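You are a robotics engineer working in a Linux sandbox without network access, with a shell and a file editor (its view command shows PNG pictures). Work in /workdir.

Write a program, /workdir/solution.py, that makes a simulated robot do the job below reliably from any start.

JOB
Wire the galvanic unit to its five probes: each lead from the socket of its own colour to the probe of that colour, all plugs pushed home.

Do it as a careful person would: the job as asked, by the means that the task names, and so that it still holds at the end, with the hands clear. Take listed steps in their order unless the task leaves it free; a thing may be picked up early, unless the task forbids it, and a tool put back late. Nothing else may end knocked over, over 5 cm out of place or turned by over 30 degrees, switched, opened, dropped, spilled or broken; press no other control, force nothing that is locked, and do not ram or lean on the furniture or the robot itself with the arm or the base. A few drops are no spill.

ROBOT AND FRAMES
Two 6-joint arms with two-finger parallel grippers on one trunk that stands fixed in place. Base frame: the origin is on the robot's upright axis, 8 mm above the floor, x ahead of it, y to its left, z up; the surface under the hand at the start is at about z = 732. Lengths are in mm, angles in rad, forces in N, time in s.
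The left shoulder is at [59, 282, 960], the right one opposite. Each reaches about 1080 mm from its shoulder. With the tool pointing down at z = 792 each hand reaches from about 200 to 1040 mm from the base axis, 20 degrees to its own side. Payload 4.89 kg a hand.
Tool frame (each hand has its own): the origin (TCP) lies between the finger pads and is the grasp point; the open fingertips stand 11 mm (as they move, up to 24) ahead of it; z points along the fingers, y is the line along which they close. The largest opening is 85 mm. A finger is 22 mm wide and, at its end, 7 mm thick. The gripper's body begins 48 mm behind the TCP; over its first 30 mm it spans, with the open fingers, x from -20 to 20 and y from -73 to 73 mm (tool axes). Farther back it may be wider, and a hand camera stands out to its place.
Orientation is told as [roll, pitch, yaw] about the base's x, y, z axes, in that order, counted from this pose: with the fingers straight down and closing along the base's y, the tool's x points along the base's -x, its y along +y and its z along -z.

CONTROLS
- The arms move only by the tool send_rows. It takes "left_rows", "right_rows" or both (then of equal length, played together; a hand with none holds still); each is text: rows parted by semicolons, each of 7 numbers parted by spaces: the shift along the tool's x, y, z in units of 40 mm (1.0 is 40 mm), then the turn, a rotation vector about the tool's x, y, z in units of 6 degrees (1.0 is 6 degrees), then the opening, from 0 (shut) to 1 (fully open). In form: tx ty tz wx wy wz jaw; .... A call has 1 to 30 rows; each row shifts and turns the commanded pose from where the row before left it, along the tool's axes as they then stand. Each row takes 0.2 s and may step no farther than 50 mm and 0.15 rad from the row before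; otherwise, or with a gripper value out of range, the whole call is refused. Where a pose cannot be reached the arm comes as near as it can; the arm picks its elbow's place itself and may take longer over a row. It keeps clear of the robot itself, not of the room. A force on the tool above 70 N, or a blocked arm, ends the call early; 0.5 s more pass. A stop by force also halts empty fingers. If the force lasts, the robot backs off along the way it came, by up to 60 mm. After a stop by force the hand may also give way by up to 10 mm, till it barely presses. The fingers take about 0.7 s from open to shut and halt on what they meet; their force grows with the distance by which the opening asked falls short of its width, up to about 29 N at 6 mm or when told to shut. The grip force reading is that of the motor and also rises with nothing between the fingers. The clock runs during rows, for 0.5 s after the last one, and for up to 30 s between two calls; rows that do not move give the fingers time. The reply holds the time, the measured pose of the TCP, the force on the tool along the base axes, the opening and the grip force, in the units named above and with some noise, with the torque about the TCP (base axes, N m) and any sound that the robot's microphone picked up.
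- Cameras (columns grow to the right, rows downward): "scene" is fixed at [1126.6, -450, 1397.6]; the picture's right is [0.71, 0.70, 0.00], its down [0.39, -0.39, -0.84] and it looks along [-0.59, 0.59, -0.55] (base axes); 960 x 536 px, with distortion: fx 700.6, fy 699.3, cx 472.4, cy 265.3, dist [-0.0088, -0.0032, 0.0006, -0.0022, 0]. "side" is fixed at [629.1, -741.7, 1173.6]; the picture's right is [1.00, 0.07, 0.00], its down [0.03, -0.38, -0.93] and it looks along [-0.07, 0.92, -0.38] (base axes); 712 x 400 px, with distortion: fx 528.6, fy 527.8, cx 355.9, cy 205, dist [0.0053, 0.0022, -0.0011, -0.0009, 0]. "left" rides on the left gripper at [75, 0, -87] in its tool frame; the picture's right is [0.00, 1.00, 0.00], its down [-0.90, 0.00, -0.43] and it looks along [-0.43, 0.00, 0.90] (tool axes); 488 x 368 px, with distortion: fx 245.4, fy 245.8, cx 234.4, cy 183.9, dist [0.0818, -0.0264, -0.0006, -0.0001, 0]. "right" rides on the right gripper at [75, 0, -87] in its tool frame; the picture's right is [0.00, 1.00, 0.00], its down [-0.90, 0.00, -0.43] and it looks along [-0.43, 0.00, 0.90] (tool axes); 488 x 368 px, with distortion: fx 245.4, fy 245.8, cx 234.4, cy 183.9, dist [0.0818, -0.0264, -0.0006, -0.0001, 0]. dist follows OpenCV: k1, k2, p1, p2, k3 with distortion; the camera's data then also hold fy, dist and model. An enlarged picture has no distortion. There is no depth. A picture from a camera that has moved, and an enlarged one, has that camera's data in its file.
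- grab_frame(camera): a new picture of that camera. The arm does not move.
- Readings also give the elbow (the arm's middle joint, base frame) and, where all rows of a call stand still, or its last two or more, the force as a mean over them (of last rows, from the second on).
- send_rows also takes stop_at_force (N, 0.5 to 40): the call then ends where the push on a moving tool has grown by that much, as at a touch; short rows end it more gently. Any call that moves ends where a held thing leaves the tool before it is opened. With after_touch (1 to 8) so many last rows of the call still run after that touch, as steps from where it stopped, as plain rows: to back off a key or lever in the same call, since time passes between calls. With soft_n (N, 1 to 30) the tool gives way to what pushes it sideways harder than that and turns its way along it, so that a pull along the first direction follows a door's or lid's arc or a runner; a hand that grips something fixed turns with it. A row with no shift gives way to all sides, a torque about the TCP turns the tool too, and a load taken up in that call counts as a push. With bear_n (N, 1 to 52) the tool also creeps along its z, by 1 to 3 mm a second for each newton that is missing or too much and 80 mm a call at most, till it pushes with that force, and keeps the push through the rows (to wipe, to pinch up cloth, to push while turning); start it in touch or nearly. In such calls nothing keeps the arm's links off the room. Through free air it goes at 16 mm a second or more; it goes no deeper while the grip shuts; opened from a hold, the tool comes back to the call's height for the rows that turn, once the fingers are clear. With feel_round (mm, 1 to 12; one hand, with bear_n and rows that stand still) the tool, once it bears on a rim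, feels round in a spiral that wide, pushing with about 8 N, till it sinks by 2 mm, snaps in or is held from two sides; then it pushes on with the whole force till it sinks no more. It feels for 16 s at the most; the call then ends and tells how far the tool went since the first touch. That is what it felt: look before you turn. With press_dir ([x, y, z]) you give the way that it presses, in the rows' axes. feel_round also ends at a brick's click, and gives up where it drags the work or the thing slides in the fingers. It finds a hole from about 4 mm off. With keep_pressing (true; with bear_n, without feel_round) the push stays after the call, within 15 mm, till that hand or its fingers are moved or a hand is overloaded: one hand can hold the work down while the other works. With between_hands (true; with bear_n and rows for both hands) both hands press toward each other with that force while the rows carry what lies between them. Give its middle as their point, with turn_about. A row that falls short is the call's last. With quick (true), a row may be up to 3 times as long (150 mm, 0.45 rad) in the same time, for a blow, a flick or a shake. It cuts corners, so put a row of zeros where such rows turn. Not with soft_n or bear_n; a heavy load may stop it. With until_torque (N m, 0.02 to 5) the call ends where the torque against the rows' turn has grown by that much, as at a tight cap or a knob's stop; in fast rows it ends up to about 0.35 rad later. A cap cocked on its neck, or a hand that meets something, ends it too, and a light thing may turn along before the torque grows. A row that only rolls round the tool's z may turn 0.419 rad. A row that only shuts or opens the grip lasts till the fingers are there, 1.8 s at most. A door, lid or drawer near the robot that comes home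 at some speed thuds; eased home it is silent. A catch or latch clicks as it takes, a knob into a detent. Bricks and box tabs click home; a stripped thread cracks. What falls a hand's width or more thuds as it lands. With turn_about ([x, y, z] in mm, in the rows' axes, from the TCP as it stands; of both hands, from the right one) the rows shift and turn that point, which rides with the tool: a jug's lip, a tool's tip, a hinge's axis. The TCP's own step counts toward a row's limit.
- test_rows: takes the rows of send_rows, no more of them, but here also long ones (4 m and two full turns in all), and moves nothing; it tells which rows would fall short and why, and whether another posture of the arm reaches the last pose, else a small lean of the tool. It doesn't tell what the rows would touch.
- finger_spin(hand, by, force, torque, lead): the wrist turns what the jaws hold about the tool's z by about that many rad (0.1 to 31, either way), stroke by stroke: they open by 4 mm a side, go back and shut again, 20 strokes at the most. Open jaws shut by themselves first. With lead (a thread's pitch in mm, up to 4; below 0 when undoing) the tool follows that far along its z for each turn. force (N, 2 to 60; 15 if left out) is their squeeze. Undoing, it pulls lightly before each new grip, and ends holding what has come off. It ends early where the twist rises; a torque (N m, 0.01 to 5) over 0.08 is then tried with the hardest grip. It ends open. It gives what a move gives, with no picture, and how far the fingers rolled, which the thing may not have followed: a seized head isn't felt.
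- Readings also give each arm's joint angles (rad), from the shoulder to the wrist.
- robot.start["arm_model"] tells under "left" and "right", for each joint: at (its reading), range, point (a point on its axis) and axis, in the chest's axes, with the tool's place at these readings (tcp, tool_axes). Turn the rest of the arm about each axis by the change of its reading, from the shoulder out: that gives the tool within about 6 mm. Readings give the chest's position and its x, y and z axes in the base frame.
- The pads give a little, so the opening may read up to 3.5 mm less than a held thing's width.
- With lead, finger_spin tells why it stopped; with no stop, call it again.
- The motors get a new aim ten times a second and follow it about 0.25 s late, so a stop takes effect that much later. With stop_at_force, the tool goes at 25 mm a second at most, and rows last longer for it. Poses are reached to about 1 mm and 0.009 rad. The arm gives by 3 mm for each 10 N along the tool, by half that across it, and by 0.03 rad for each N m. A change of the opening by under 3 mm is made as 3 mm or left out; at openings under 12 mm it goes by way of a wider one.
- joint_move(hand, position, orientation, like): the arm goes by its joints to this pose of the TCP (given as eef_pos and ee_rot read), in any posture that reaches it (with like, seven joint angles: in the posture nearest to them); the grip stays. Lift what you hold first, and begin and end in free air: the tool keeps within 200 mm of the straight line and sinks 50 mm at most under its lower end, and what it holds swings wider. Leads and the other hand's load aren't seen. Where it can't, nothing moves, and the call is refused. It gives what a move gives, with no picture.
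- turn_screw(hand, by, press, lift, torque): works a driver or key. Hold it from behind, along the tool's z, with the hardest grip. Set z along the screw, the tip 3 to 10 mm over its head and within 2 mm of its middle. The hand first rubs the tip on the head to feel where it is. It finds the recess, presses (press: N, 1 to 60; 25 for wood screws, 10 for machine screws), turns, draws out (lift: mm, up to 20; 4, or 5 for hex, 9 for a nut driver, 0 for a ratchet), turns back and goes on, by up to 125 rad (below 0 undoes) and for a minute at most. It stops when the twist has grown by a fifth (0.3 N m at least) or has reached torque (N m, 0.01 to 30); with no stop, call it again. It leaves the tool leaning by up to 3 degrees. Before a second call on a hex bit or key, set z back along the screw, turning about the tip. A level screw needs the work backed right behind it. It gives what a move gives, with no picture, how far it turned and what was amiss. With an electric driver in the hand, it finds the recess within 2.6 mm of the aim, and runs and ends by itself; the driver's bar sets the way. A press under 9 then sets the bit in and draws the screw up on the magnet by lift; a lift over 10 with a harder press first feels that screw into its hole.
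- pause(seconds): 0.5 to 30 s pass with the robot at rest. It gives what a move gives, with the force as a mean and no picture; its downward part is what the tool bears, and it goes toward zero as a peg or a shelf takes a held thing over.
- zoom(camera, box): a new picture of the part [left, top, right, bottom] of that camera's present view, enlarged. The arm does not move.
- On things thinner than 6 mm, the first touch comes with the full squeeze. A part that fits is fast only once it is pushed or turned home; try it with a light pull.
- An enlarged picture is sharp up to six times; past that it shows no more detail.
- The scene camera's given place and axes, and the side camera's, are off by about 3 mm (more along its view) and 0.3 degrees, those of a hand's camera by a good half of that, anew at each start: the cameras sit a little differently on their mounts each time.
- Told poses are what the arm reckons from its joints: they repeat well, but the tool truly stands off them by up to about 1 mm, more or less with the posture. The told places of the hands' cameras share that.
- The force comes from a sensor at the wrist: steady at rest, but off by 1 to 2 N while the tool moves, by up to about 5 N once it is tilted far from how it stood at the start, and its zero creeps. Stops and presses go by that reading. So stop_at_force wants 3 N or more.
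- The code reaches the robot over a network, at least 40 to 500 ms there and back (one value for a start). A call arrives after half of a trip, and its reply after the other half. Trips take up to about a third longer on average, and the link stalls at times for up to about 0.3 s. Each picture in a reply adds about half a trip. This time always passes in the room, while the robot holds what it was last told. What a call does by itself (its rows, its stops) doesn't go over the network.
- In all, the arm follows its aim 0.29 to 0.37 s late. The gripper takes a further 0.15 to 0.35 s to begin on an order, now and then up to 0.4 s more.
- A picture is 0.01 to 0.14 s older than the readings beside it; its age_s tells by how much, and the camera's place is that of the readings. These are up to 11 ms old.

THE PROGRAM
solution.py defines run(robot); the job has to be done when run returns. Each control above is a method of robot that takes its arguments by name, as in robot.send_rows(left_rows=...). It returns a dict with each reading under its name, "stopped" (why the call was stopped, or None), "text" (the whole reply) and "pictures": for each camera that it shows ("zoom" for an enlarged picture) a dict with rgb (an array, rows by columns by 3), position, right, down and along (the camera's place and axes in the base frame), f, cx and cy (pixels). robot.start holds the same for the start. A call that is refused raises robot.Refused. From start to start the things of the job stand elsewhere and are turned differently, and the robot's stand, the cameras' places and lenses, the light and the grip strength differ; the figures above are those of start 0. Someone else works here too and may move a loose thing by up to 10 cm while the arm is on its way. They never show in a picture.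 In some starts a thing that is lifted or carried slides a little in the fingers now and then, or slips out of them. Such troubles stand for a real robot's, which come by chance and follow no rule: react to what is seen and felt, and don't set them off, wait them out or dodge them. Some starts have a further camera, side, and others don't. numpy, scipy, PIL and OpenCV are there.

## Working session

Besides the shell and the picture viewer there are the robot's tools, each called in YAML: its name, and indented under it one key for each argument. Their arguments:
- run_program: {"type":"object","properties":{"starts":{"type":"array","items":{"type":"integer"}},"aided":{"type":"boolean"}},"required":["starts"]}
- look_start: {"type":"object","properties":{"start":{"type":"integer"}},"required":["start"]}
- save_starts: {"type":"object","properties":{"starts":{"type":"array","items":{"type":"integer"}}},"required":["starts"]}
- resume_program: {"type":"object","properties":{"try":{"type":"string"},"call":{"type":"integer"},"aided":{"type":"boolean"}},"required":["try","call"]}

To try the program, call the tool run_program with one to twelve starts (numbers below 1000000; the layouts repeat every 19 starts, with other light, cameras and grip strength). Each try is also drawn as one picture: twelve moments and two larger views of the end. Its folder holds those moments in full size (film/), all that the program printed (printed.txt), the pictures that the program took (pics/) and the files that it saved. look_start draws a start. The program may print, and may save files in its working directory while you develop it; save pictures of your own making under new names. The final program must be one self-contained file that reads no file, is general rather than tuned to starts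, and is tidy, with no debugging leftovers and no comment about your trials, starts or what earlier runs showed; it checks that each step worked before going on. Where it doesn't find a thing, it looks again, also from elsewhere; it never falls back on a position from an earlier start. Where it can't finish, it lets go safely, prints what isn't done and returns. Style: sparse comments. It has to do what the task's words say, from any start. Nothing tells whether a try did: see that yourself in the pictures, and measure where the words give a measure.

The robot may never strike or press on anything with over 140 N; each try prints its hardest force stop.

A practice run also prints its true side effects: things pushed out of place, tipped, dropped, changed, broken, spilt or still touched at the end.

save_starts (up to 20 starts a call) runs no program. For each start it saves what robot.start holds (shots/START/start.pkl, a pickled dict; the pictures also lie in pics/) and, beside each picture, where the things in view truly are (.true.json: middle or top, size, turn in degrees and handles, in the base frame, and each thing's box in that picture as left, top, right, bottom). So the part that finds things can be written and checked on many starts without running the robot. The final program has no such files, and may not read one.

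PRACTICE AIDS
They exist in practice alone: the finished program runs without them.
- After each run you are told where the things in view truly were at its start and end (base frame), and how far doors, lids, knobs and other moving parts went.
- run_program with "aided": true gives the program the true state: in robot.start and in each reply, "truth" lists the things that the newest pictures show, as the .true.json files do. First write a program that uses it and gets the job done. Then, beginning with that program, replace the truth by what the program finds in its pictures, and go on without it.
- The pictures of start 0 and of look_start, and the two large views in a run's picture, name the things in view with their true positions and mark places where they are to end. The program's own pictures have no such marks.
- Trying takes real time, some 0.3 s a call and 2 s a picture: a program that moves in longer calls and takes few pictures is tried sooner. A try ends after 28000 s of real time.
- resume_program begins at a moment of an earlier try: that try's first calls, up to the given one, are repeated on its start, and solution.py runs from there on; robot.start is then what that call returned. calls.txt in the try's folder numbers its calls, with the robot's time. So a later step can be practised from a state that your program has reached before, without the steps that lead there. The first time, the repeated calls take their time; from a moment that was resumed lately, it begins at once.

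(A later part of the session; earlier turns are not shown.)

```bash
cd /workdir && ls -la . dev runs shots | head -100 && cat dev/p1_vision.py
```

```text
.:
total 36
drwxr-xr-x  7 agent agent 4096 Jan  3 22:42 .
drwxr-xr-x 22 root  root  4096 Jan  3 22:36 ..
drwxr-xr-x  2 agent agent 4096 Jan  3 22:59 dev
drwxr-xr-x  2 agent agent 4096 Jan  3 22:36 pics
drwxr-xr-x 11 agent agent 4096 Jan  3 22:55 runs
drwxr-xr-x 22 agent agent 4096 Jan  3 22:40 shots
-rw-r--r--  1 agent agent 4752 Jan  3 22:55 solution.py
drwxr-xr-x  3 agent agent 4096 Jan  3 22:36 start0

dev:
total 40
drwxr-xr-x 2 agent agent  4096 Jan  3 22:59 .
drwxr-xr-x 7 agent agent  4096 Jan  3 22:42 ..
-rw-r--r-- 1 agent agent  3023 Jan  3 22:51 base0.py
-rw-r--r-- 1 agent agent  2215 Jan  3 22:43 kin0.py
-rw-r--r-- 1 agent agent   581 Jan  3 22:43 mont.py
-rw-r--r-- 1 agent agent 15906 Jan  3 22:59 p1_vision.py
-rw-r--r-- 1 agent agent  1266 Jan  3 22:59 tv.py

runs:
total 44
drwxr-xr-x 11 agent agent 4096 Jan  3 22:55 .
drwxr-xr-x  7 agent agent 4096 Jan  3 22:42 ..
drwxr-xr-x  4 agent agent 4096 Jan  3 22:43 002_start0
drwxr-xr-x  4 agent agent 4096 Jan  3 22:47 003_start0
drwxr-xr-x  4 agent agent 4096 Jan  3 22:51 004_start0
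drwxr-xr-x  4 agent agent 4096 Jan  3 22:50 004_start10
drwxr-xr-x  4 agent agent 4096 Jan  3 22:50 004_start6
drwxr-xr-x  4 agent agent 4096 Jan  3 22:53 005_start0
drwxr-xr-x  4 agent agent 4096 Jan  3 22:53 005_start10
drwxr-xr-x  4 agent agent 4096 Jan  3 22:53 005_start6
drwxr-xr-x  4 agent agent 4096 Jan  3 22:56 006_start4

shots:
total 88
drwxr-xr-x 22 agent agent 4096 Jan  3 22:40 .
drwxr-xr-x  7 agent agent 4096 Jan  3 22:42 ..
drwxr-xr-x  3 agent agent 4096 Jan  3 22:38 0
drwxr-xr-x  3 agent agent 4096 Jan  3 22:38 1
drwxr-xr-x  3 agent agent 4096 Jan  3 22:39 10
drwxr-xr-x  3 agent agent 4096 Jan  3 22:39 11
drwxr-xr-x  3 agent agent 4096 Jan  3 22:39 12
drwxr-xr-x  3 agent agent 4096 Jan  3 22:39 13
drwxr-xr-x  3 agent agent 4096 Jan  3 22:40 14
drwxr-xr-x  3 agent agent 4096 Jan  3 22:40 15
drwxr-xr-x  3 agent agent 4096 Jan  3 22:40 16
drwxr-xr-x  3 agent agent 4096 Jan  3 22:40 17
drwxr-xr-x  3 agent agent 4096 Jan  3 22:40 18
drwxr-xr-x  3 agent agent 4096 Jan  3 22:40 19
drwxr-xr-x  3 agent agent 4096 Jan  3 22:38 2
drwxr-xr-x  3 agent agent 4096 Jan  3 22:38 3
drwxr-xr-x  3 agent agent 4096 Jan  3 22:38 4
drwxr-xr-x  3 agent agent 4096 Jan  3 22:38 5
drwxr-xr-x  3 agent agent 4096 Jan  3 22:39 6
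drwxr-xr-x  3 agent agent 4096 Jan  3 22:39 7
drwxr-xr-x  3 agent agent 4096 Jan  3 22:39 8
drwxr-xr-x  3 agent agent 4096 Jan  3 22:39 9
"""Wires the galvanic unit to its five probes, colour by colour.

One hand plugs while the other holds the unit or the probe holder down.
Lengths are in mm, forces in N; a pose is (position, rotation matrix).
"""
import itertools
from collections import namedtuple

import cv2
import numpy as np
from scipy.ndimage import gaussian_filter1d, map_coordinates
from scipy.optimize import least_squares, minimize
from scipy.spatial import cKDTree
from scipy.spatial.distance import cdist
from scipy.spatial.transform import Rotation

UP = np.array([0.0, 0.0, 1.0])
SIDES = ("left", "right")
COLOURS = ("red", "yellow", "green", "blue", "black")
# Hue, its tolerance, least saturation, and the RGB mix that brings the colour out.
TINTS = {
    "red": (356, 18, 0.42, (1.0, -0.8, -0.2)),
    "yellow": (57, 14, 0.52, (0.3, 0.7, -1.0)),
    "green": (123, 32, 0.28, (-0.7, 1.0, -0.3)),
    "blue": (222, 18, 0.33, (-0.7, -0.3, 1.0)),
    "black": (0, 0, 0.0, (-0.33, -0.34, -0.33)),
}

PITCH, SOCKET_HEIGHT = 46.0, 40.0
PIN, BARREL, RELIEF, PLUG_RADIUS, CORD = 14.0, 28.0, 10.0, 6.0, 440.0
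FINGER = 24.1


# ---------------------------------------------------------------- geometry

def norm(v):
    return float(np.sqrt(np.dot(v, v)))


def unit(v):
    return np.asarray(v, float) / norm(v)


def cross(a, b):
    return np.array([a[1] * b[2] - a[2] * b[1], a[2] * b[0] - a[0] * b[2], a[0] * b[1] - a[1] * b[0]])


def heading(angle):
    return np.array([np.cos(angle), np.sin(angle), 0.0])


def bearing(v):
    return np.arctan2(v[1], v[0])


def turn(axis, angle):
    return cv2.Rodrigues(np.asarray(axis, float) * angle)[0]


def turn_between(a, b):
    return Rotation.from_matrix(a.T @ b).as_rotvec()


def at_height(p, z):
    return np.array([p[0], p[1], z], float)


def grid(xs, ys, zs):
    return np.array(list(itertools.product(xs, ys, zs)), float)


def placed(place, points):
    """Points of a thing that stands at place = (x, y, z, yaw), in the base frame."""
    return np.asarray(points, float) @ turn(UP, place[3]).T + place[:3]


def local(place, points):
    return (np.asarray(points, float) - place[:3]) @ turn(UP, place[3])


def cylinder(axis, ends, radius, centre=(0, 0, 0)):
    """Rim points of a level cylinder along x (axis 0) or y (axis 1)."""
    a = np.linspace(0, 2 * np.pi, 32, endpoint=False)
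    rims = np.vstack([np.c_[np.full(32, e), radius * np.cos(a), radius * np.sin(a)] for e in ends])
    return (rims if axis == 0 else rims[:, [1, 0, 2]]) + centre


def tool_axes(ahead, tilt=0.0, roll=0.0):
    """Fingers down and camera toward `ahead`; tilt (degrees) points them ahead, roll turns about it."""
    c, s = np.cos(np.radians(tilt)), np.sin(np.radians(tilt))
    x, z = ahead * c + UP * s, ahead * s - UP * c
    return turn(ahead, np.radians(roll)) @ np.column_stack([x, cross(z, x), z])


def shifted(pose, by):
    return pose[0] + by, pose[1]


def fingertips(axes, opening):
    """Corners of the fingertips, from the TCP, along the base axes."""
    return grid((-10, 10), (-opening / 2 - 6, opening / 2 + 6), (FINGER,)) @ axes.T


# ------------------------------------------------------------------ vision

class Picture:
    def __init__(self, data, offset=0.0):
        self.rgb = np.asarray(data["rgb"], np.float32) / 255
        self.eye = np.asarray(data["position"], float) + offset
        self.axes = np.array([data["right"], data["down"], data["along"]], float)
        self.f = np.array([data["f"], data.get("fy", data["f"])], float)
        self.centre = np.array([data["cx"], data["cy"]], float) - 0.5
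        self.dist = np.zeros(5) if data.get("dist") is None else np.asarray(data["dist"], float)
        self.clear = np.ones(self.rgb.shape[:2], np.uint8)
        self.hsv = cv2.cvtColor(cv2.GaussianBlur(self.rgb, (0, 0), 0.7), cv2.COLOR_RGB2HSV)

    def project(self, points):
        q = (np.asarray(points, float) - self.eye) @ self.axes.T
        depth = np.maximum(q[..., 2], 1.0)
        x, y = q[..., 0] / depth, q[..., 1] / depth
        k1, k2, p1, p2 = self.dist[:4]
        r = np.minimum(x * x + y * y, 2.0)
        gain = 1 + k1 * r + k2 * r * r + 2 * (p1 * y + p2 * x) * (r < 2)
        return np.stack([x * gain + p2 * r, y * gain + p1 * r], -1) * self.f + self.centre

    def on_level(self, pixels, z):
        """Where the rays of these pixels meet the level z."""
        if len(pixels) == 0:
            return np.zeros((0, 3))
        q = (np.asarray(pixels, float) - self.centre) / self.f
        q = cv2.undistortPoints(q[:, None], np.eye(3), self.dist)[:, 0]
        rays = np.c_[q, np.ones(len(q))] @ self.axes
        return self.eye + rays * ((z - self.eye[2]) / np.minimum(rays[:, 2], -1e-3))[:, None]

    def scale(self, points):
        return self.f[0] / np.maximum((points - self.eye) @ self.axes[2], 20.0)

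    def sample(self, layer, points):
        return read(layer, self.project(points))

    def shade(self, mask, points, grow=0):
        """Clears the outline of these points in the mask."""
        hull = cv2.convexHull(np.clip(self.project(points), -9000, 9000).astype(np.int32))
        cv2.fillConvexPoly(mask, hull, 0)
        if grow:
            cv2.polylines(mask, [hull], True, 0, 2 * grow)

    def mask(self, colour, near=None):
        """Pixels of a colour; black is what is much darker than its surroundings near a point."""
        h, s, v = cv2.split(self.hsv)
        if colour == "black":
            size = int(np.clip(24 * self.scale(near), 9, 121)) | 1
            around = cv2.morphologyEx(v, cv2.MORPH_CLOSE, np.ones((size, size), np.uint8))
            found = (v < 0.52 * around) & (v < 0.42) & (s * v < 0.11)
        else:
            hue, spread, least, _ = TINTS[colour]
            found = (np.abs((h - hue + 180) % 360 - 180) < spread) & (s > least) & (s * v > 0.07)
        return found.astype(np.uint8) & self.clear

    def tint(self, colour):
        return self.rgb @ np.array(TINTS[colour][3], np.float32)

    def thick_spots(self, mask, z, least, most):
        """Middles, on the level z, of the mask's parts whose half width lies between two bounds."""
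        depth = cv2.distanceTransform(mask, cv2.DIST_L2, 5)
        ys, xs = np.nonzero(depth > 1.3)
        points = self.on_level(np.c_[xs, ys], z)
        radius = depth[ys, xs] / self.scale(points)
        core = np.zeros_like(mask)
        core[ys, xs] = radius > least
        count, labels = cv2.connectedComponents(core)
        parts = (labels[ys, xs] == k for k in range(1, count))
        return [points[part].mean(0) for part in parts if radius[part].max() < most]


def read(layer, pixels):
    return map_coordinates(layer, [pixels[..., 1], pixels[..., 0]], order=1, output=np.float32)


def outline(picture, place, shape):
    """Evenly spaced points of a convex shape's outline, with their outward normals in the picture."""
    pixels = picture.project(placed(place, shape))
    hull = cv2.convexHull(pixels.astype(np.float32), returnPoints=False)[:, 0]
    hull = np.r_[hull, hull[0]]
    edges = np.diff(pixels[hull], axis=0)
    lengths = np.linalg.norm(edges, axis=1) + 1e-9
    arc = np.r_[0, np.cumsum(lengths)]
    stations = (np.arange(56) + 0.5) / 56 * arc[-1]
    k = np.searchsorted(arc, stations) - 1
    share = ((stations - arc[k]) / lengths[k])[:, None]
    normals = edges[k][:, ::-1] * [1, -1] / lengths[k][:, None]
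    normals *= np.sign(((pixels[hull[k]] - pixels.mean(0)) * normals).sum(1))[:, None]
    return shape[hull[k]] * (1 - share) + shape[hull[k + 1]] * share, normals


def peaks(rows, steps):
    """Place and height of the top of each row of samples."""
    k = np.clip(rows.argmax(1), 1, len(steps) - 2)
    a, b, c = (rows[np.arange(len(rows)), k + j] for j in (-1, 0, 1))
    return steps[k] + (steps[1] - steps[0]) * np.clip((c - a) / (4 * b - 2 * a - 2 * c + 1e-9), -1, 1), b


def fit_outlines(pictures, place, shapes, free=(0, 1, 3), spans=(5, 3, 2)):
    """Moves a place till the coloured shapes' outlines lie on their edges; also tells how many fit."""
    free, place, support = list(free), np.array(place, float), 0.0
    tints = {(p, colour): p.tint(colour) for p in pictures for colour, _ in shapes}
    for span in spans:
        edges = []
        for picture, (colour, shape) in itertools.product(pictures, shapes):
            points, normals = outline(picture, place, shape)
            pixels = picture.project(placed(place, points))
            scale = picture.scale(placed(place, shape.mean(0)))
            steps = np.arange(-span * scale - 1.5, span * scale + 1.6, 0.5)
            lines = pixels[:, None] + normals[:, None] * steps[:, None]
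            fall = -gaussian_filter1d(read(tints[picture, colour], lines), 1.6, order=1, mode="nearest")
            offset, strength = peaks(fall, steps)
            good = (read(picture.clear, lines).min(1) > 0.99) & (strength > 0.008)
            targets = pixels + normals * offset[:, None]
            edges.append((picture, points[good], normals[good] / max(scale, 1.0), targets[good]))

        def misfit(values):
            trial = place.copy()
            trial[free] = values
            return np.concatenate([((p.project(placed(trial, x)) - t) * n).sum(1) for p, x, n, t in edges])

        if sum(len(e[1]) for e in edges) < 15:
            return place, 0.0
        result = least_squares(misfit, place[free], loss="cauchy", f_scale=0.15 * span,
                               x_scale=np.array([1, 1, 1, 0.02])[free])
        place[free] = result.x
        support = (np.abs(result.fun) < 0.9).sum() / 56
    return place, support


class Fixture:
    """A row of five sockets. Its frame lies on the tray under the middle one, with y into them."""

    def __init__(self, name, top, depth, mark, white, dull):
        self.name, self.top, self.mark, self.white, self.dull = name, top, mark, white, dull
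        self.low, self.high = np.array([-125.0, 0, 0]), np.array([125.0, depth, top])
        self.place = self.order = None
        self.filled = set()

    def offset(self, colour):
        return (self.order.index(colour) - 2) * PITCH

    def socket(self, colour):
        return placed(self.place, (self.offset(colour), 0, SOCKET_HEIGHT))

    @property
    def inward(self):
        return heading(self.place[3] + np.pi / 2)

    def corners(self, margin=0.0):
        return placed(self.place, grid(*zip(self.low - (margin, margin, 0), self.high + margin)))

    def distance(self, points):
        q = local(self.place, points)
        return np.linalg.norm(q - np.clip(q, self.low, self.high), axis=-1)

    def shapes(self, order):
        return [(c, self.mark + ((k - 2) * PITCH, 0, 0)) for k, c in enumerate(order) if c != "black"]

    def guesses(self, picture, z):
        """Places that a pair of coloured marks suggests, as (score, place, colour order), best first."""
        middle = self.mark.mean(0)
        masks = {c: picture.mask(c) for c in COLOURS[:4]}
        spots = [(c, p) for c in masks for p in picture.thick_spots(masks[c], z + middle[2], 2.9, 17)
                 if norm(p[:2]) < 1400]
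        slots = grid(np.arange(-2, 3) * PITCH, [0], [0])[:, None] + middle + grid((-6, 0, 6), (-3, 3), [0])
        light = picture.rgb.min(2)
        found = []
        for (ca, a), (cb, b) in itertools.permutations(spots, 2):
            apart = round(norm(b - a) / PITCH)
            if ca == cb or not 1 <= apart <= 4 or abs(norm(b - a) - apart * PITCH) > 5 + 2 * apart:
                continue
            for first in range(5 - apart):
                if self.order and (self.order[first], self.order[first + apart]) != (ca, cb):
                    continue
                place = np.r_[(a + b) / 2, bearing(b - a)]
                place[:3] = placed(place, -middle - ((first + apart / 2 - 2) * PITCH, 0, 0))
                seen = picture.sample(picture.clear, placed(place, self.white)) > 0.99
                if seen.sum() < 4:
                    continue
                whites = picture.sample(light, placed(place, self.white))[seen]
                white = np.median(whites)
                layers = [*masks.values(), (picture.hsv[..., 2] < 0.55 * white) & picture.clear]
                votes = np.array([picture.sample(m, placed(place, slots)).mean(1) for m in layers])
                orders = [self.order] if self.order else list(itertools.permutations(COLOURS))
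                totals = [sum(votes[COLOURS.index(c), k] for k, c in enumerate(o)) for o in orders]
                dull = picture.sample(light, placed(place, self.dull)) < 0.7 * white
                body = (whites > 0.6 * white).mean() * dull.mean() * (white > 0.25)
                found.append((max(totals) * body, place, orders[int(np.argmax(totals))]))
        return sorted(found, key=lambda g: -g[0])

    def track(self, picture, z):
        """Finds the fixture anew in a picture; tells whether it did."""
        shapes = self.shapes(self.order)
        known = np.r_[self.place[:2], z, self.place[3]]
        for guess in [g[1] for g in self.guesses(picture, z)[:1] if g[0] > 1.3] + [known]:
            place, support = fit_outlines([picture], guess, shapes)
            hits = sum(picture.sample(picture.mask(c), placed(place, (s + s.mean(0)) / 2)).mean() > 0.7
                       for c, s in shapes)
            if support > 1.1 and hits >= 2:
                self.place = place
                return True
        return False


def make_fixtures():
    columns = np.arange(-2, 3) * PITCH
    a = np.linspace(0, 2 * np.pi, 24, endpoint=False) + np.pi / 24
    label = np.c_[8 * np.sign(np.cos(a)) + 4 * np.cos(a), 17 + 4 * np.sign(np.sin(a)) + 4 * np.sin(a),
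                  np.full(24, 103.0)]
    return (Fixture("unit", 103.0, 106.0, label, grid(columns, (35, 55, 80), [103]), grid(columns, [0], (73, 91))),
            Fixture("probe", 53.0, 108.0, cylinder(1, (0, 18), 12.5, (0, 0, SOCKET_HEIGHT)),
                    grid(columns, (30, 42, 55), [46]), grid(columns[1:] - PITCH / 2, (20, 45), [18])))


BARREL_SHAPE = cylinder(0, (-BARREL, 0), PLUG_RADIUS)
# A plug's place is the middle of the barrel's front, with x along the pin.
Plug = namedtuple("Plug", "colour place score")


def plug_scores(picture, mask, places):
    """How much the mask looks like a plug with its cord at each of these places."""
    ahead = np.c_[np.cos(places[:, 3]), np.sin(places[:, 3]), np.zeros(len(places))]
    across = np.cross(ahead, places[:, :3] - picture.eye)
    across /= np.linalg.norm(across, axis=1)[:, None]

    def share(along, aside):
        g = grid(along, aside, [0])
        points = places[:, None, :3] + g[:, :1] * ahead[:, None] + g[:, 1:2] * across[:, None]
        return picture.sample(mask, points).mean(1)

    barrel = np.linspace(-26, -2, 7)
    tail = np.max([share((-42, -47, -52), [t]) for t in (-1.5, 0, 1.5)], axis=0)
    return (share(barrel, (-4, 0, 4)) + 0.25 * share((-31, -35), [0]) + 0.25 * tail
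            - 0.8 * share(barrel, (-9, 9)) - 0.4 * share((5, 9, 13), (-4.5, 4.5))
            - 0.25 * share((17, 21, 25), [0]) - 0.4 * share((-35, -39, -43), (-5.5, 5.5)))


def find_plugs(picture, mask, colour, z):
    found = []
    for spot in picture.thick_spots(mask, z + PLUG_RADIUS, 4.0, 11.0):
        if norm(spot[:2]) > 1400:
            continue
        places = np.array([np.r_[spot + heading(a) * s, a]
                           for a in np.radians(np.arange(0, 360, 5)) for s in range(5, 24, 2)])
        scores = plug_scores(picture, mask, places)
        if scores.max() > 0.9:
            place, support = fit_outlines([picture], places[scores.argmax()], [(colour, BARREL_SHAPE)], spans=(3, 2))
            if support > 0.45:
                found.append(Plug(colour, place, scores.max()))
    found.sort(key=lambda p: -p.score)
    middles = [placed(p.place, (-BARREL / 2, 0, 0)) for p in found]
    return [p for k, p in enumerate(found) if all(norm(middles[k] - m) > 11 for m in middles[:k])]
```

```bash
cd /workdir && cat dev/base0.py dev/kin0.py dev/tv.py dev/mont.py && cat solution.py
```

```text
import numpy as np, cv2, pickle, time
from scipy.spatial.transform import Rotation as Rot
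R0=np.diag([-1.,1,-1]); Z=np.array([0,0,1.])
def unit(v): v=np.asarray(v,float); return v/np.linalg.norm(v)
def pose(r,h): return np.array(r[h+'_eef_pos'],float), Rot.from_euler('xyz',r[h+'_ee_rot']).as_matrix()@R0
def frame(d,tilt):
    d=unit(d); t=np.radians(tilt)
    z=d*np.sin(t)-Z*np.cos(t); x=d*np.cos(t)+Z*np.sin(t)
    return np.column_stack([x,np.cross(z,x),z])
class B:
    def __init__(s,robot):
        s.robot=robot; s.r=robot.start; s.jaw={h:s.r[h+'_opening']/85 if s.r[h+'_gripper_force']<10 else 0 for h in('left','right')}; s.n=0; s.cmd={h:pose(s.r,h) for h in('left','right')}
    def pose(s,h): return pose(s.r,h)
    def move(s,h,p=None,R=None,jaw=None,step=40,rstep=0.13,hold=0,v=True,**kw):
        p0,Ra=s.cmd[h]
        p=p0 if p is None else np.array(p,float); R=Ra if R is None else R
        if jaw is not None: s.jaw[h]=jaw/85
        w=Rot.from_matrix(Ra.T@R).as_rotvec()
        n=int(max(1,np.ceil(np.linalg.norm(p-p0)/step),np.ceil(np.linalg.norm(w)/rstep)))
        rows=[]
        for i in range(n):
            Ri=Ra@Rot.from_rotvec(w*i/n).as_matrix()
            rows.append([*(Ri.T@(p-p0)/n/40),*(w/n/np.radians(6)),min(1,s.jaw[h])])
        rows+=[[0]*6+[min(1,s.jaw[h])]]*hold
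        for i in range(0,len(rows),30):
            t=time.time()
            s.r=s.robot.send_rows(**{h+'_rows':'; '.join(' '.join('%.5f'%x for x in r) for r in rows[i:i+30])},**kw)
            if s.r['stopped']: break
        q,Q=s.pose(h)
        if s.r['stopped'] and np.linalg.norm(p-p0)>0.1:
            k=np.clip((q-p0)@(p-p0)/((p-p0)@(p-p0)),0,1); s.cmd[h]=(p0+k*(p-p0),Ra@Rot.from_rotvec(w*k).as_matrix())
        elif 'bear_n' in kw or 'soft_n' in kw: s.cmd[h]=(q,Q)
        else: s.cmd[h]=(p,R)
        if v: print(h,'t',s.r['clock'],'err',(q-p).round(2),np.degrees(Rot.from_matrix(Q@R.T).as_rotvec()).round(2),'F',s.r[h+'_ft_force'],'open',s.r[h+'_opening'],s.r[h+'_gripper_force'],s.r['stopped'],'real %.1f'%(time.time()-t))
        return s.r
    def keep(s,r,name):
        pickle.dump({k:v for k,v in r.items()},open(name+'.pkl','wb'))
    def grab(s,c,name):
        r=s.robot.grab_frame(camera=c); s.keep(r,name); return r['pictures'][c]
    def zoom(s,c,box,name):
        r=s.robot.zoom(camera=c,box=[int(b) for b in box]); s.keep(r,name); return r
def proj(c,P):
    d=np.asarray(P,float)-c['position']; z=d@c['along']
    return np.stack([c['cx']+c['f']*(d@c['right'])/z,c['cy']+c['f']*(d@c['down'])/z],-1)

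def tr(b,names,cam='scene'):
    r=b.robot.grab_frame(camera=cam)
    print('   TRUTH',[(t['name'],t['centre'],t.get('yaw'),t.get('tilt')) for t in r['truth'] if any(n in t['name'] for n in names)])
    return r['truth']
def extra(r):
    ks=[l for l in r['text'].split('\n') if not l.startswith(('left_','right_','clock','chest','right joints','left joints'))]
    if ks: print('   TEXT',ks)
import builtins
def print(*a):
    with open('log.txt','a') as f: builtins.print(*a,file=f)
import sys; sys.path.insert(0,'/workdir/dev')
from base0 import *
import json,glob
def geom(m):
    P=np.array(m['point']);A=np.array(m['axis'])
    n=A[1]
    f=lambda v: v-n*(v@n)
    print(np.linalg.norm(f(P[3]-P[1])),np.linalg.norm(f(P[4]-P[3])),(P[5]-P[0])@n,np.linalg.norm(f(P[5]-P[4])),np.linalg.norm(P[6]-P[5]),np.linalg.norm(m['tcp']-P[6]),np.linalg.norm(f(P[1]-P[0])),P[0])
def ik(h,p,R):
    s=1 if h=='left' else -1
    base=np.array([60,420*s,960.])
    z=R[:,2]; w=p-242.1*z-base
    d=-s*134.
    rr=np.hypot(w[0],w[1]); az=np.arctan2(w[1],w[0])-np.arcsin(d/rr)
    e=np.array([np.cos(az),np.sin(az),0]); n=np.cross(Z,e)
    a5=unit(np.cross(z,n))
    k=w-100*a5; r,hh=k@e,k[2]
    return np.hypot(r,hh)
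def layouts():
    out=[]
    for s in range(19):
        t=json.load(open(f'/workdir/shots/{s}/pics/000_scene.true.json'))['things']
        pl=[np.array(x['centre']) for x in t if x['name']=='red plug']
        u=unit((pl[1]-pl[0])*[1,1,0]); v=np.cross(Z,u)
        O=pl[0]+353.5*u+182*v-6*Z
        out.append((O,u,v,[(x['name'],np.array(x['centre'])) for x in t if 'plug' in x['name']]))
    return out
def fr(d,t,r): return Rot.from_rotvec(unit(d)*np.radians(r)).as_matrix()@frame(d,t)
if __name__=='__main__':
    for s in (0,5):
        d=pickle.load(open(f'shots/{s}/start.pkl','rb'))
        geom(d['arm_model']['left']); geom(d['arm_model']['right'])
    for s,(O,u,v,pl) in enumerate(layouts()):
        line=f'{s:2d} '
        for t in (0,10,20,30):
            pk=max(min(ik(h,P+14*Z,fr(u*(1 if i%2 else -1),t,r)) for h in('left','right') for r in (-20,0,20)) for i,(n,P) in enumerate(pl))
            iu=max(min(ik(h,O+(k*46-300)*u-100*v+52*Z,fr(v,t,r)) for h in('left','right') for r in (0,)) for k in range(-2,3))
            ip=max(min(ik(h,O+(k*46)*u-100*v+52*Z,fr(v,t,r)) for h in('left','right') for r in (0,)) for k in range(-2,3))
            ip2=max(min(ik(h,O+(k*46)*u-100*v+52*Z,fr(v,t,r)) for h in('left','right') for r in (-20,0,20)) for k in range(-2,3))
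            line+=f' | t{t}: pick {pk:.0f} unit {iu:.0f} probe {ip:.0f} {ip2:.0f}'
        print(line)
        print('     ',[ (n[:3],)+tuple(int(ik(h,P+14*Z,frame(u,0))) for h in('left','right')) for n,P in pl])
import sys,json,pickle,time; sys.path.insert(0,'/workdir/dev')
from p1_vision import *
np.set_printoptions(precision=1,suppress=True)
def truth(t):
    pl=np.array([x['centre'] for x in t if 'plug' in x['name']])
    u=unit((pl[1::2]-pl[::2]).mean(0)*[1,1,0]); v=np.cross(UP,u); O=pl.mean(0)+141.9*u+181.1*v-6.3*UP
    return O,u,v,pl
def tr(s): return truth(json.load(open(f'/workdir/shots/{s}/pics/000_scene.true.json'))['things'])
def L(f):
    f=f.replace('.png','').replace('.json','')
    c=json.load(open(f+'.json')); c['rgb']=cv2.imread(f+'.png')[...,::-1]; return c
if __name__=='__main__':
  for s in range(20):
    d=pickle.load(open(f'shots/{s}/start.pkl','rb')); O,u,v,pl=tr(s); t0=time.time(); line=f'{s:2d}'
    for n,c in d['pictures'].items():
        P=Picture(c); line+=' |'+n[:2]
        for F,C in zip(make_fixtures(),(O-300*u-53*v,O-54*v)):
            g=F.guesses(P,750.)
            line+=' %.1f/%-3.0f'%(g[0][0],norm((g[0][1][:3]-C)[:2])) if g else ' -      '
        ps=[p for col in COLOURS for p in find_plugs(P,P.mask(col,pl.mean(0)),col,O[2])]
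        e=[np.linalg.norm(pl-placed(p.place,(-12,0,0)),axis=1).min() for p in ps]
        line+=' p%d+%d'%(sum(x<14 for x in e),sum(x>=14 for x in e))
    print(line,'%.1fs'%(time.time()-t0))
import sys,glob
from PIL import Image, ImageDraw
def mont(files,out,cols=3,w=650):
    ims=[Image.open(f).convert('RGB') for f in files]
    ims=[i.resize((w,int(i.height*w/i.width)),Image.LANCZOS) for i in ims]
    h=max(i.height for i in ims)
    W=Image.new('RGB',(w*cols,h*((len(ims)+cols-1)//cols)))
    for k,i in enumerate(ims):
        ImageDraw.Draw(i).text((3,3),'/'.join(files[k].split('/')[-3:]),fill=(255,0,255))
        W.paste(i,((k%cols)*w,(k//cols)*h))
    W.save(out)
if __name__=='__main__':
    mont(sys.argv[3:],'/tmp/m.png',int(sys.argv[1]),int(sys.argv[2]))
import numpy as np, cv2, pickle, time
from scipy.spatial.transform import Rotation as Rot
R0=np.diag([-1.,1,-1]); Z=np.array([0,0,1.])
def unit(v): v=np.asarray(v,float); return v/np.linalg.norm(v)
def pose(r,h): return np.array(r[h+'_eef_pos'],float), Rot.from_euler('xyz',r[h+'_ee_rot']).as_matrix()@R0
def frame(d,tilt):
    d=unit(d); t=np.radians(tilt)
    z=d*np.sin(t)-Z*np.cos(t); x=d*np.cos(t)+Z*np.sin(t)
    return np.column_stack([x,np.cross(z,x),z])
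class B:
    def __init__(s,robot):
        s.robot=robot; s.r=robot.start; s.jaw={h:s.r[h+'_opening']/85 if s.r[h+'_gripper_force']<10 else 0 for h in('left','right')}; s.n=0; s.cmd={h:pose(s.r,h) for h in('left','right')}
    def pose(s,h): return pose(s.r,h)
    def move(s,h,p=None,R=None,jaw=None,step=40,rstep=0.13,hold=0,v=True,**kw):
        p0,Ra=s.cmd[h]
        p=p0 if p is None else np.array(p,float); R=Ra if R is None else R
        if jaw is not None: s.jaw[h]=jaw/85
        w=Rot.from_matrix(Ra.T@R).as_rotvec()
        n=int(max(1,np.ceil(np.linalg.norm(p-p0)/step),np.ceil(np.linalg.norm(w)/rstep)))
        rows=[]
        for i in range(n):
            Ri=Ra@Rot.from_rotvec(w*i/n).as_matrix()
            rows.append([*(Ri.T@(p-p0)/n/40),*(w/n/np.radians(6)),min(1,s.jaw[h])])
        rows+=[[0]*6+[min(1,s.jaw[h])]]*hold
        for i in range(0,len(rows),30):
            t=time.time()
            s.r=s.robot.send_rows(**{h+'_rows':'; '.join(' '.join('%.5f'%x for x in r) for r in rows[i:i+30])},**kw)
            if s.r['stopped']: break
        q,Q=s.pose(h)
        if s.r['stopped'] and np.linalg.norm(p-p0)>0.1:
            k=np.clip((q-p0)@(p-p0)/((p-p0)@(p-p0)),0,1); s.cmd[h]=(p0+k*(p-p0),Ra@Rot.from_rotvec(w*k).as_matrix())
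        elif 'bear_n' in kw or 'soft_n' in kw: s.cmd[h]=(q,Q)
        else: s.cmd[h]=(p,R)
        if v: print(h,'t',s.r['clock'],'err',(q-p).round(2),np.degrees(Rot.from_matrix(Q@R.T).as_rotvec()).round(2),'F',s.r[h+'_ft_force'],'open',s.r[h+'_opening'],s.r[h+'_gripper_force'],s.r['stopped'],'real %.1f'%(time.time()-t))
        return s.r
    def keep(s,r,name):
        pickle.dump({k:v for k,v in r.items()},open(name+'.pkl','wb'))
    def grab(s,c,name):
        r=s.robot.grab_frame(camera=c); s.keep(r,name); return r['pictures'][c]
    def zoom(s,c,box,name):
        r=s.robot.zoom(camera=c,box=[int(b) for b in box]); s.keep(r,name); return r
def proj(c,P):
    d=np.asarray(P,float)-c['position']; z=d@c['along']
    return np.stack([c['cx']+c['f']*(d@c['right'])/z,c['cy']+c['f']*(d@c['down'])/z],-1)

def tr(b,names,cam='scene'):
    r=b.robot.grab_frame(camera=cam)
    print('   TRUTH',[(t['name'],t['centre'],t.get('yaw'),t.get('tilt')) for t in r['truth'] if any(n in t['name'] for n in names)])
    return r['truth']
def extra(r):
    ks=[l for l in r['text'].split('\n') if not l.startswith(('left_','right_','clock','chest','right joints','left joints'))]
    if ks: print('   TEXT',ks)
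import builtins
def print(*a):
    with open('log.txt','a') as f: builtins.print(*a,file=f)
def test(b,h,p,R):
    p0,Ra=b.cmd[h]; w=Rot.from_matrix(Ra.T@R).as_rotvec()
    r=b.robot.test_rows(**{h+'_rows':' '.join('%.5f'%x for x in [*(Ra.T@(p-p0)/40),*(w/np.radians(6)),b.jaw[h]])})
    print('TEST',(p-p0).round(0),{k:v for k,v in r.items() if k not in('truth','pictures')})
def run(robot):
    b=B(robot); c=robot.start['pictures']['scene']
    P=np.array([800,-60,880.]); a=unit(P+Z*120-c['position']); r=unit(np.cross(a,Z)); dn=np.cross(a,r)
    x,y=proj(c,P+Z*110)
    for n,(R,j) in enumerate([(np.column_stack([-r,np.cross(dn,-r),dn]),12),(np.column_stack([a,np.cross(dn,a),dn]),0),(np.column_stack([a,np.cross(dn,a),dn]),26)]):
        b.move('right',P,R,jaw=j,hold=4); b.keep(b.r,f'r{n}')
        b.zoom('scene',[x-200,y-180,x+200,y+180],f'g{n}')
    b.move('right',[600,-100,1000],R0,jaw=0); b.move('left',[600,200,1000],R0,jaw=0); b.keep(b.r,'r3'); b.grab('scene','g3'); b.grab('side','g4')
    test(b,'left',np.array([600,100,1000]),R0)
    test(b,'left',np.array([600,-100,1000]),R0)
    b.move('left',[600,-100,1000],R0,step=15); extra(b.r); print(b.pose('left'))
    b.move('left',[600,0,1000],R0); print(b.pose('left')[0]); b.cmd['left']=b.pose('left')
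    for dl,dr in (([0,-1,0],[0,1,0]),([0,1,0],[0,1,0]),([0,1,0],[0,-1,0])):
        b.move('left',[600,200,1000],frame(dl,0)); b.move('right',[600,-100,1000],frame(dr,0))
        test(b,'left',np.array([600,-100,1000]),frame(dl,0))
    b.move('left',[600,200,1000],frame([0,-1,0],80)); b.move('right',[600,-100,1000],R0);b.move('right',[600,-100,1000],frame([0,1,0],0))
    test(b,'left',np.array([600,-100,1000]),frame([0,-1,0],80))
    b.move('left',[600,200,1200],frame([0,-1,0],60))
    test(b,'left',np.array([600,-100,1200]),frame([0,-1,0],60))
```

View /workdir/start0/pics/000_scene.png

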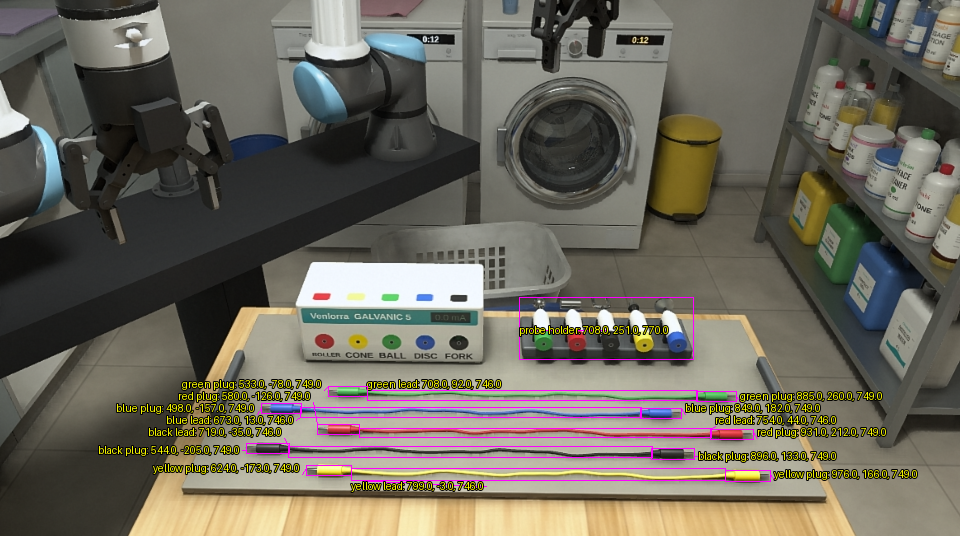

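```bash
cd /workdir && ls runs/004_start0 runs/004_start0/pics runs/005_start0 runs/005_start0/pics runs/002_start0/pics | tr '\n' ' '; cat runs/005_start0/calls.txt | cut -c1-150 | head -60
```

```text
runs/002_start0/pics: 000_left.json 000_left.png 000_right.json 000_right.png 000_scene.json 000_scene.png 000_side.json 000_side.png 001_zoom.json 001_zoom.png 002_zoom.json 002_zoom.png 003_zoom.json 003_zoom.png 004_zoom.json 004_zoom.png 006_right.json 006_right.png 007_zoom.json 007_zoom.png 010_right.json 010_right.png 011_zoom.json 011_zoom.png 014_left.json 014_left.png 015_zoom.json 015_zoom.png 016_scene.json 016_scene.png 017_side.json 017_side.png  runs/004_start0: calls.txt film film.png pics printed.txt right3.pkl solution.py v0_0.pkl v0_1.pkl v0_2.pkl v0_3.pkl v0_full.pkl v1_0.pkl v1_1.pkl v1_2.pkl v1_3.pkl v1_4.pkl v1_full.pkl v2_0.pkl v2_1.pkl v2_2.pkl v2_3.pkl v2_4.pkl v2_full.pkl v3_0.pkl v3_1.pkl v3_2.pkl v3_3.pkl v3_4.pkl v3_full.pkl v4_0.pkl v4_1.pkl v4_2.pkl v4_3.pkl v4_4.pkl v4_full.pkl v5_0.pkl v5_1.pkl v5_2.pkl v5_3.pkl v5_4.pkl v5_full.pkl  runs/004_start0/pics: 000_left.json 000_left.png 000_right.json 000_right.png 000_scene.json 000_scene.png 000_side.json 000_side.png 004_right.json 004_right.png 005_zoom.json 005_zoom.png 006_zoom.json 006_zoom.png 007_zoom.json 007_zoom.png 008_zoom.json 008_zoom.png 010_right.json 010_right.png 011_zoom.json 011_zoom.png 013_zoom.json 013_zoom.png 014_zoom.json 014_zoom.png 015_zoom.json 015_zoom.png 016_zoom.json 016_zoom.png 018_right.json 018_right.png 019_zoom.json 019_zoom.png 021_zoom.json 021_zoom.png 022_zoom.json 022_zoom.png 023_zoom.json 023_zoom.png 024_zoom.json 024_zoom.png 031_left.json 031_left.png 032_zoom.json 032_zoom.png 033_zoom.json 033_zoom.png 034_zoom.json 034_zoom.png 035_zoom.json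 035_zoom.png 036_zoom.json 036_zoom.png 039_left.json 039_left.png 040_zoom.json 040_zoom.png 041_zoom.json 041_zoom.png 042_zoom.json 042_zoom.png 043_zoom.json 043_zoom.png 044_zoom.json 044_zoom.png 047_left.json 047_left.png 048_zoom.json 048_zoom.png 049_zoom.json 049_zoom.png 050_zoom.json 050_zoom.png 051_zoom.json 051_zoom.png 052_zoom.json 052_zoom.png 081_scene.json 081_scene.png 084_zoom.json 084_zoom.png  runs/005_start0: calls.txt film film.png held.pkl log.txt pics printed.txt right3.pkl solution.py x.pkl  runs/005_start0/pics: 000_left.json 000_left.png 000_right.json 000_right.png 000_scene.json 000_scene.png 000_side.json 000_side.png 013_zoom.json 013_zoom.png 033_scene.json 033_scene.png 041_right.json 041_right.png 043_zoom.json 043_zoom.png 1 4.8 s send_rows
2 6.4 s send_rows
3 9.7 s send_rows
4 12.3 s send_rows
5 13.6 s send_rows
6 15.9 s send_rows
7 17.1 s send_rows
8 18.8 s send_rows
9 20.0 s send_rows
10 20.3 s zoom
11 24.1 s send_rows
12 25.3 s send_rows
13 26.9 s send_rows
14 28.6 s send_rows
15 30.2 s send_rows
16 31.8 s send_rows
17 33.4 s send_rows
18 35.0 s send_rows
19 36.6 s send_rows
20 38.2 s send_rows
21 39.8 s send_rows
22 41.4 s send_rows
23 43.0 s send_rows
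24 44.7 s send_rows
25 46.3 s send_rows
26 46.6 s grab_frame
27 48.4 s send_rows
28 50.1 s send_rows
29 51.7 s send_rows
30 53.8 s send_rows
31 55.0 s send_rows
32 56.6 s send_rows
33 56.9 s grab_frame
34 57.4 s zoom
```

```bash
cd /workdir && python3 dev/mont.py 4 480 $(ls runs/004_start0/pics/*.png | grep -v -e scene -e side | head -16)
```

```text
(no output)
```

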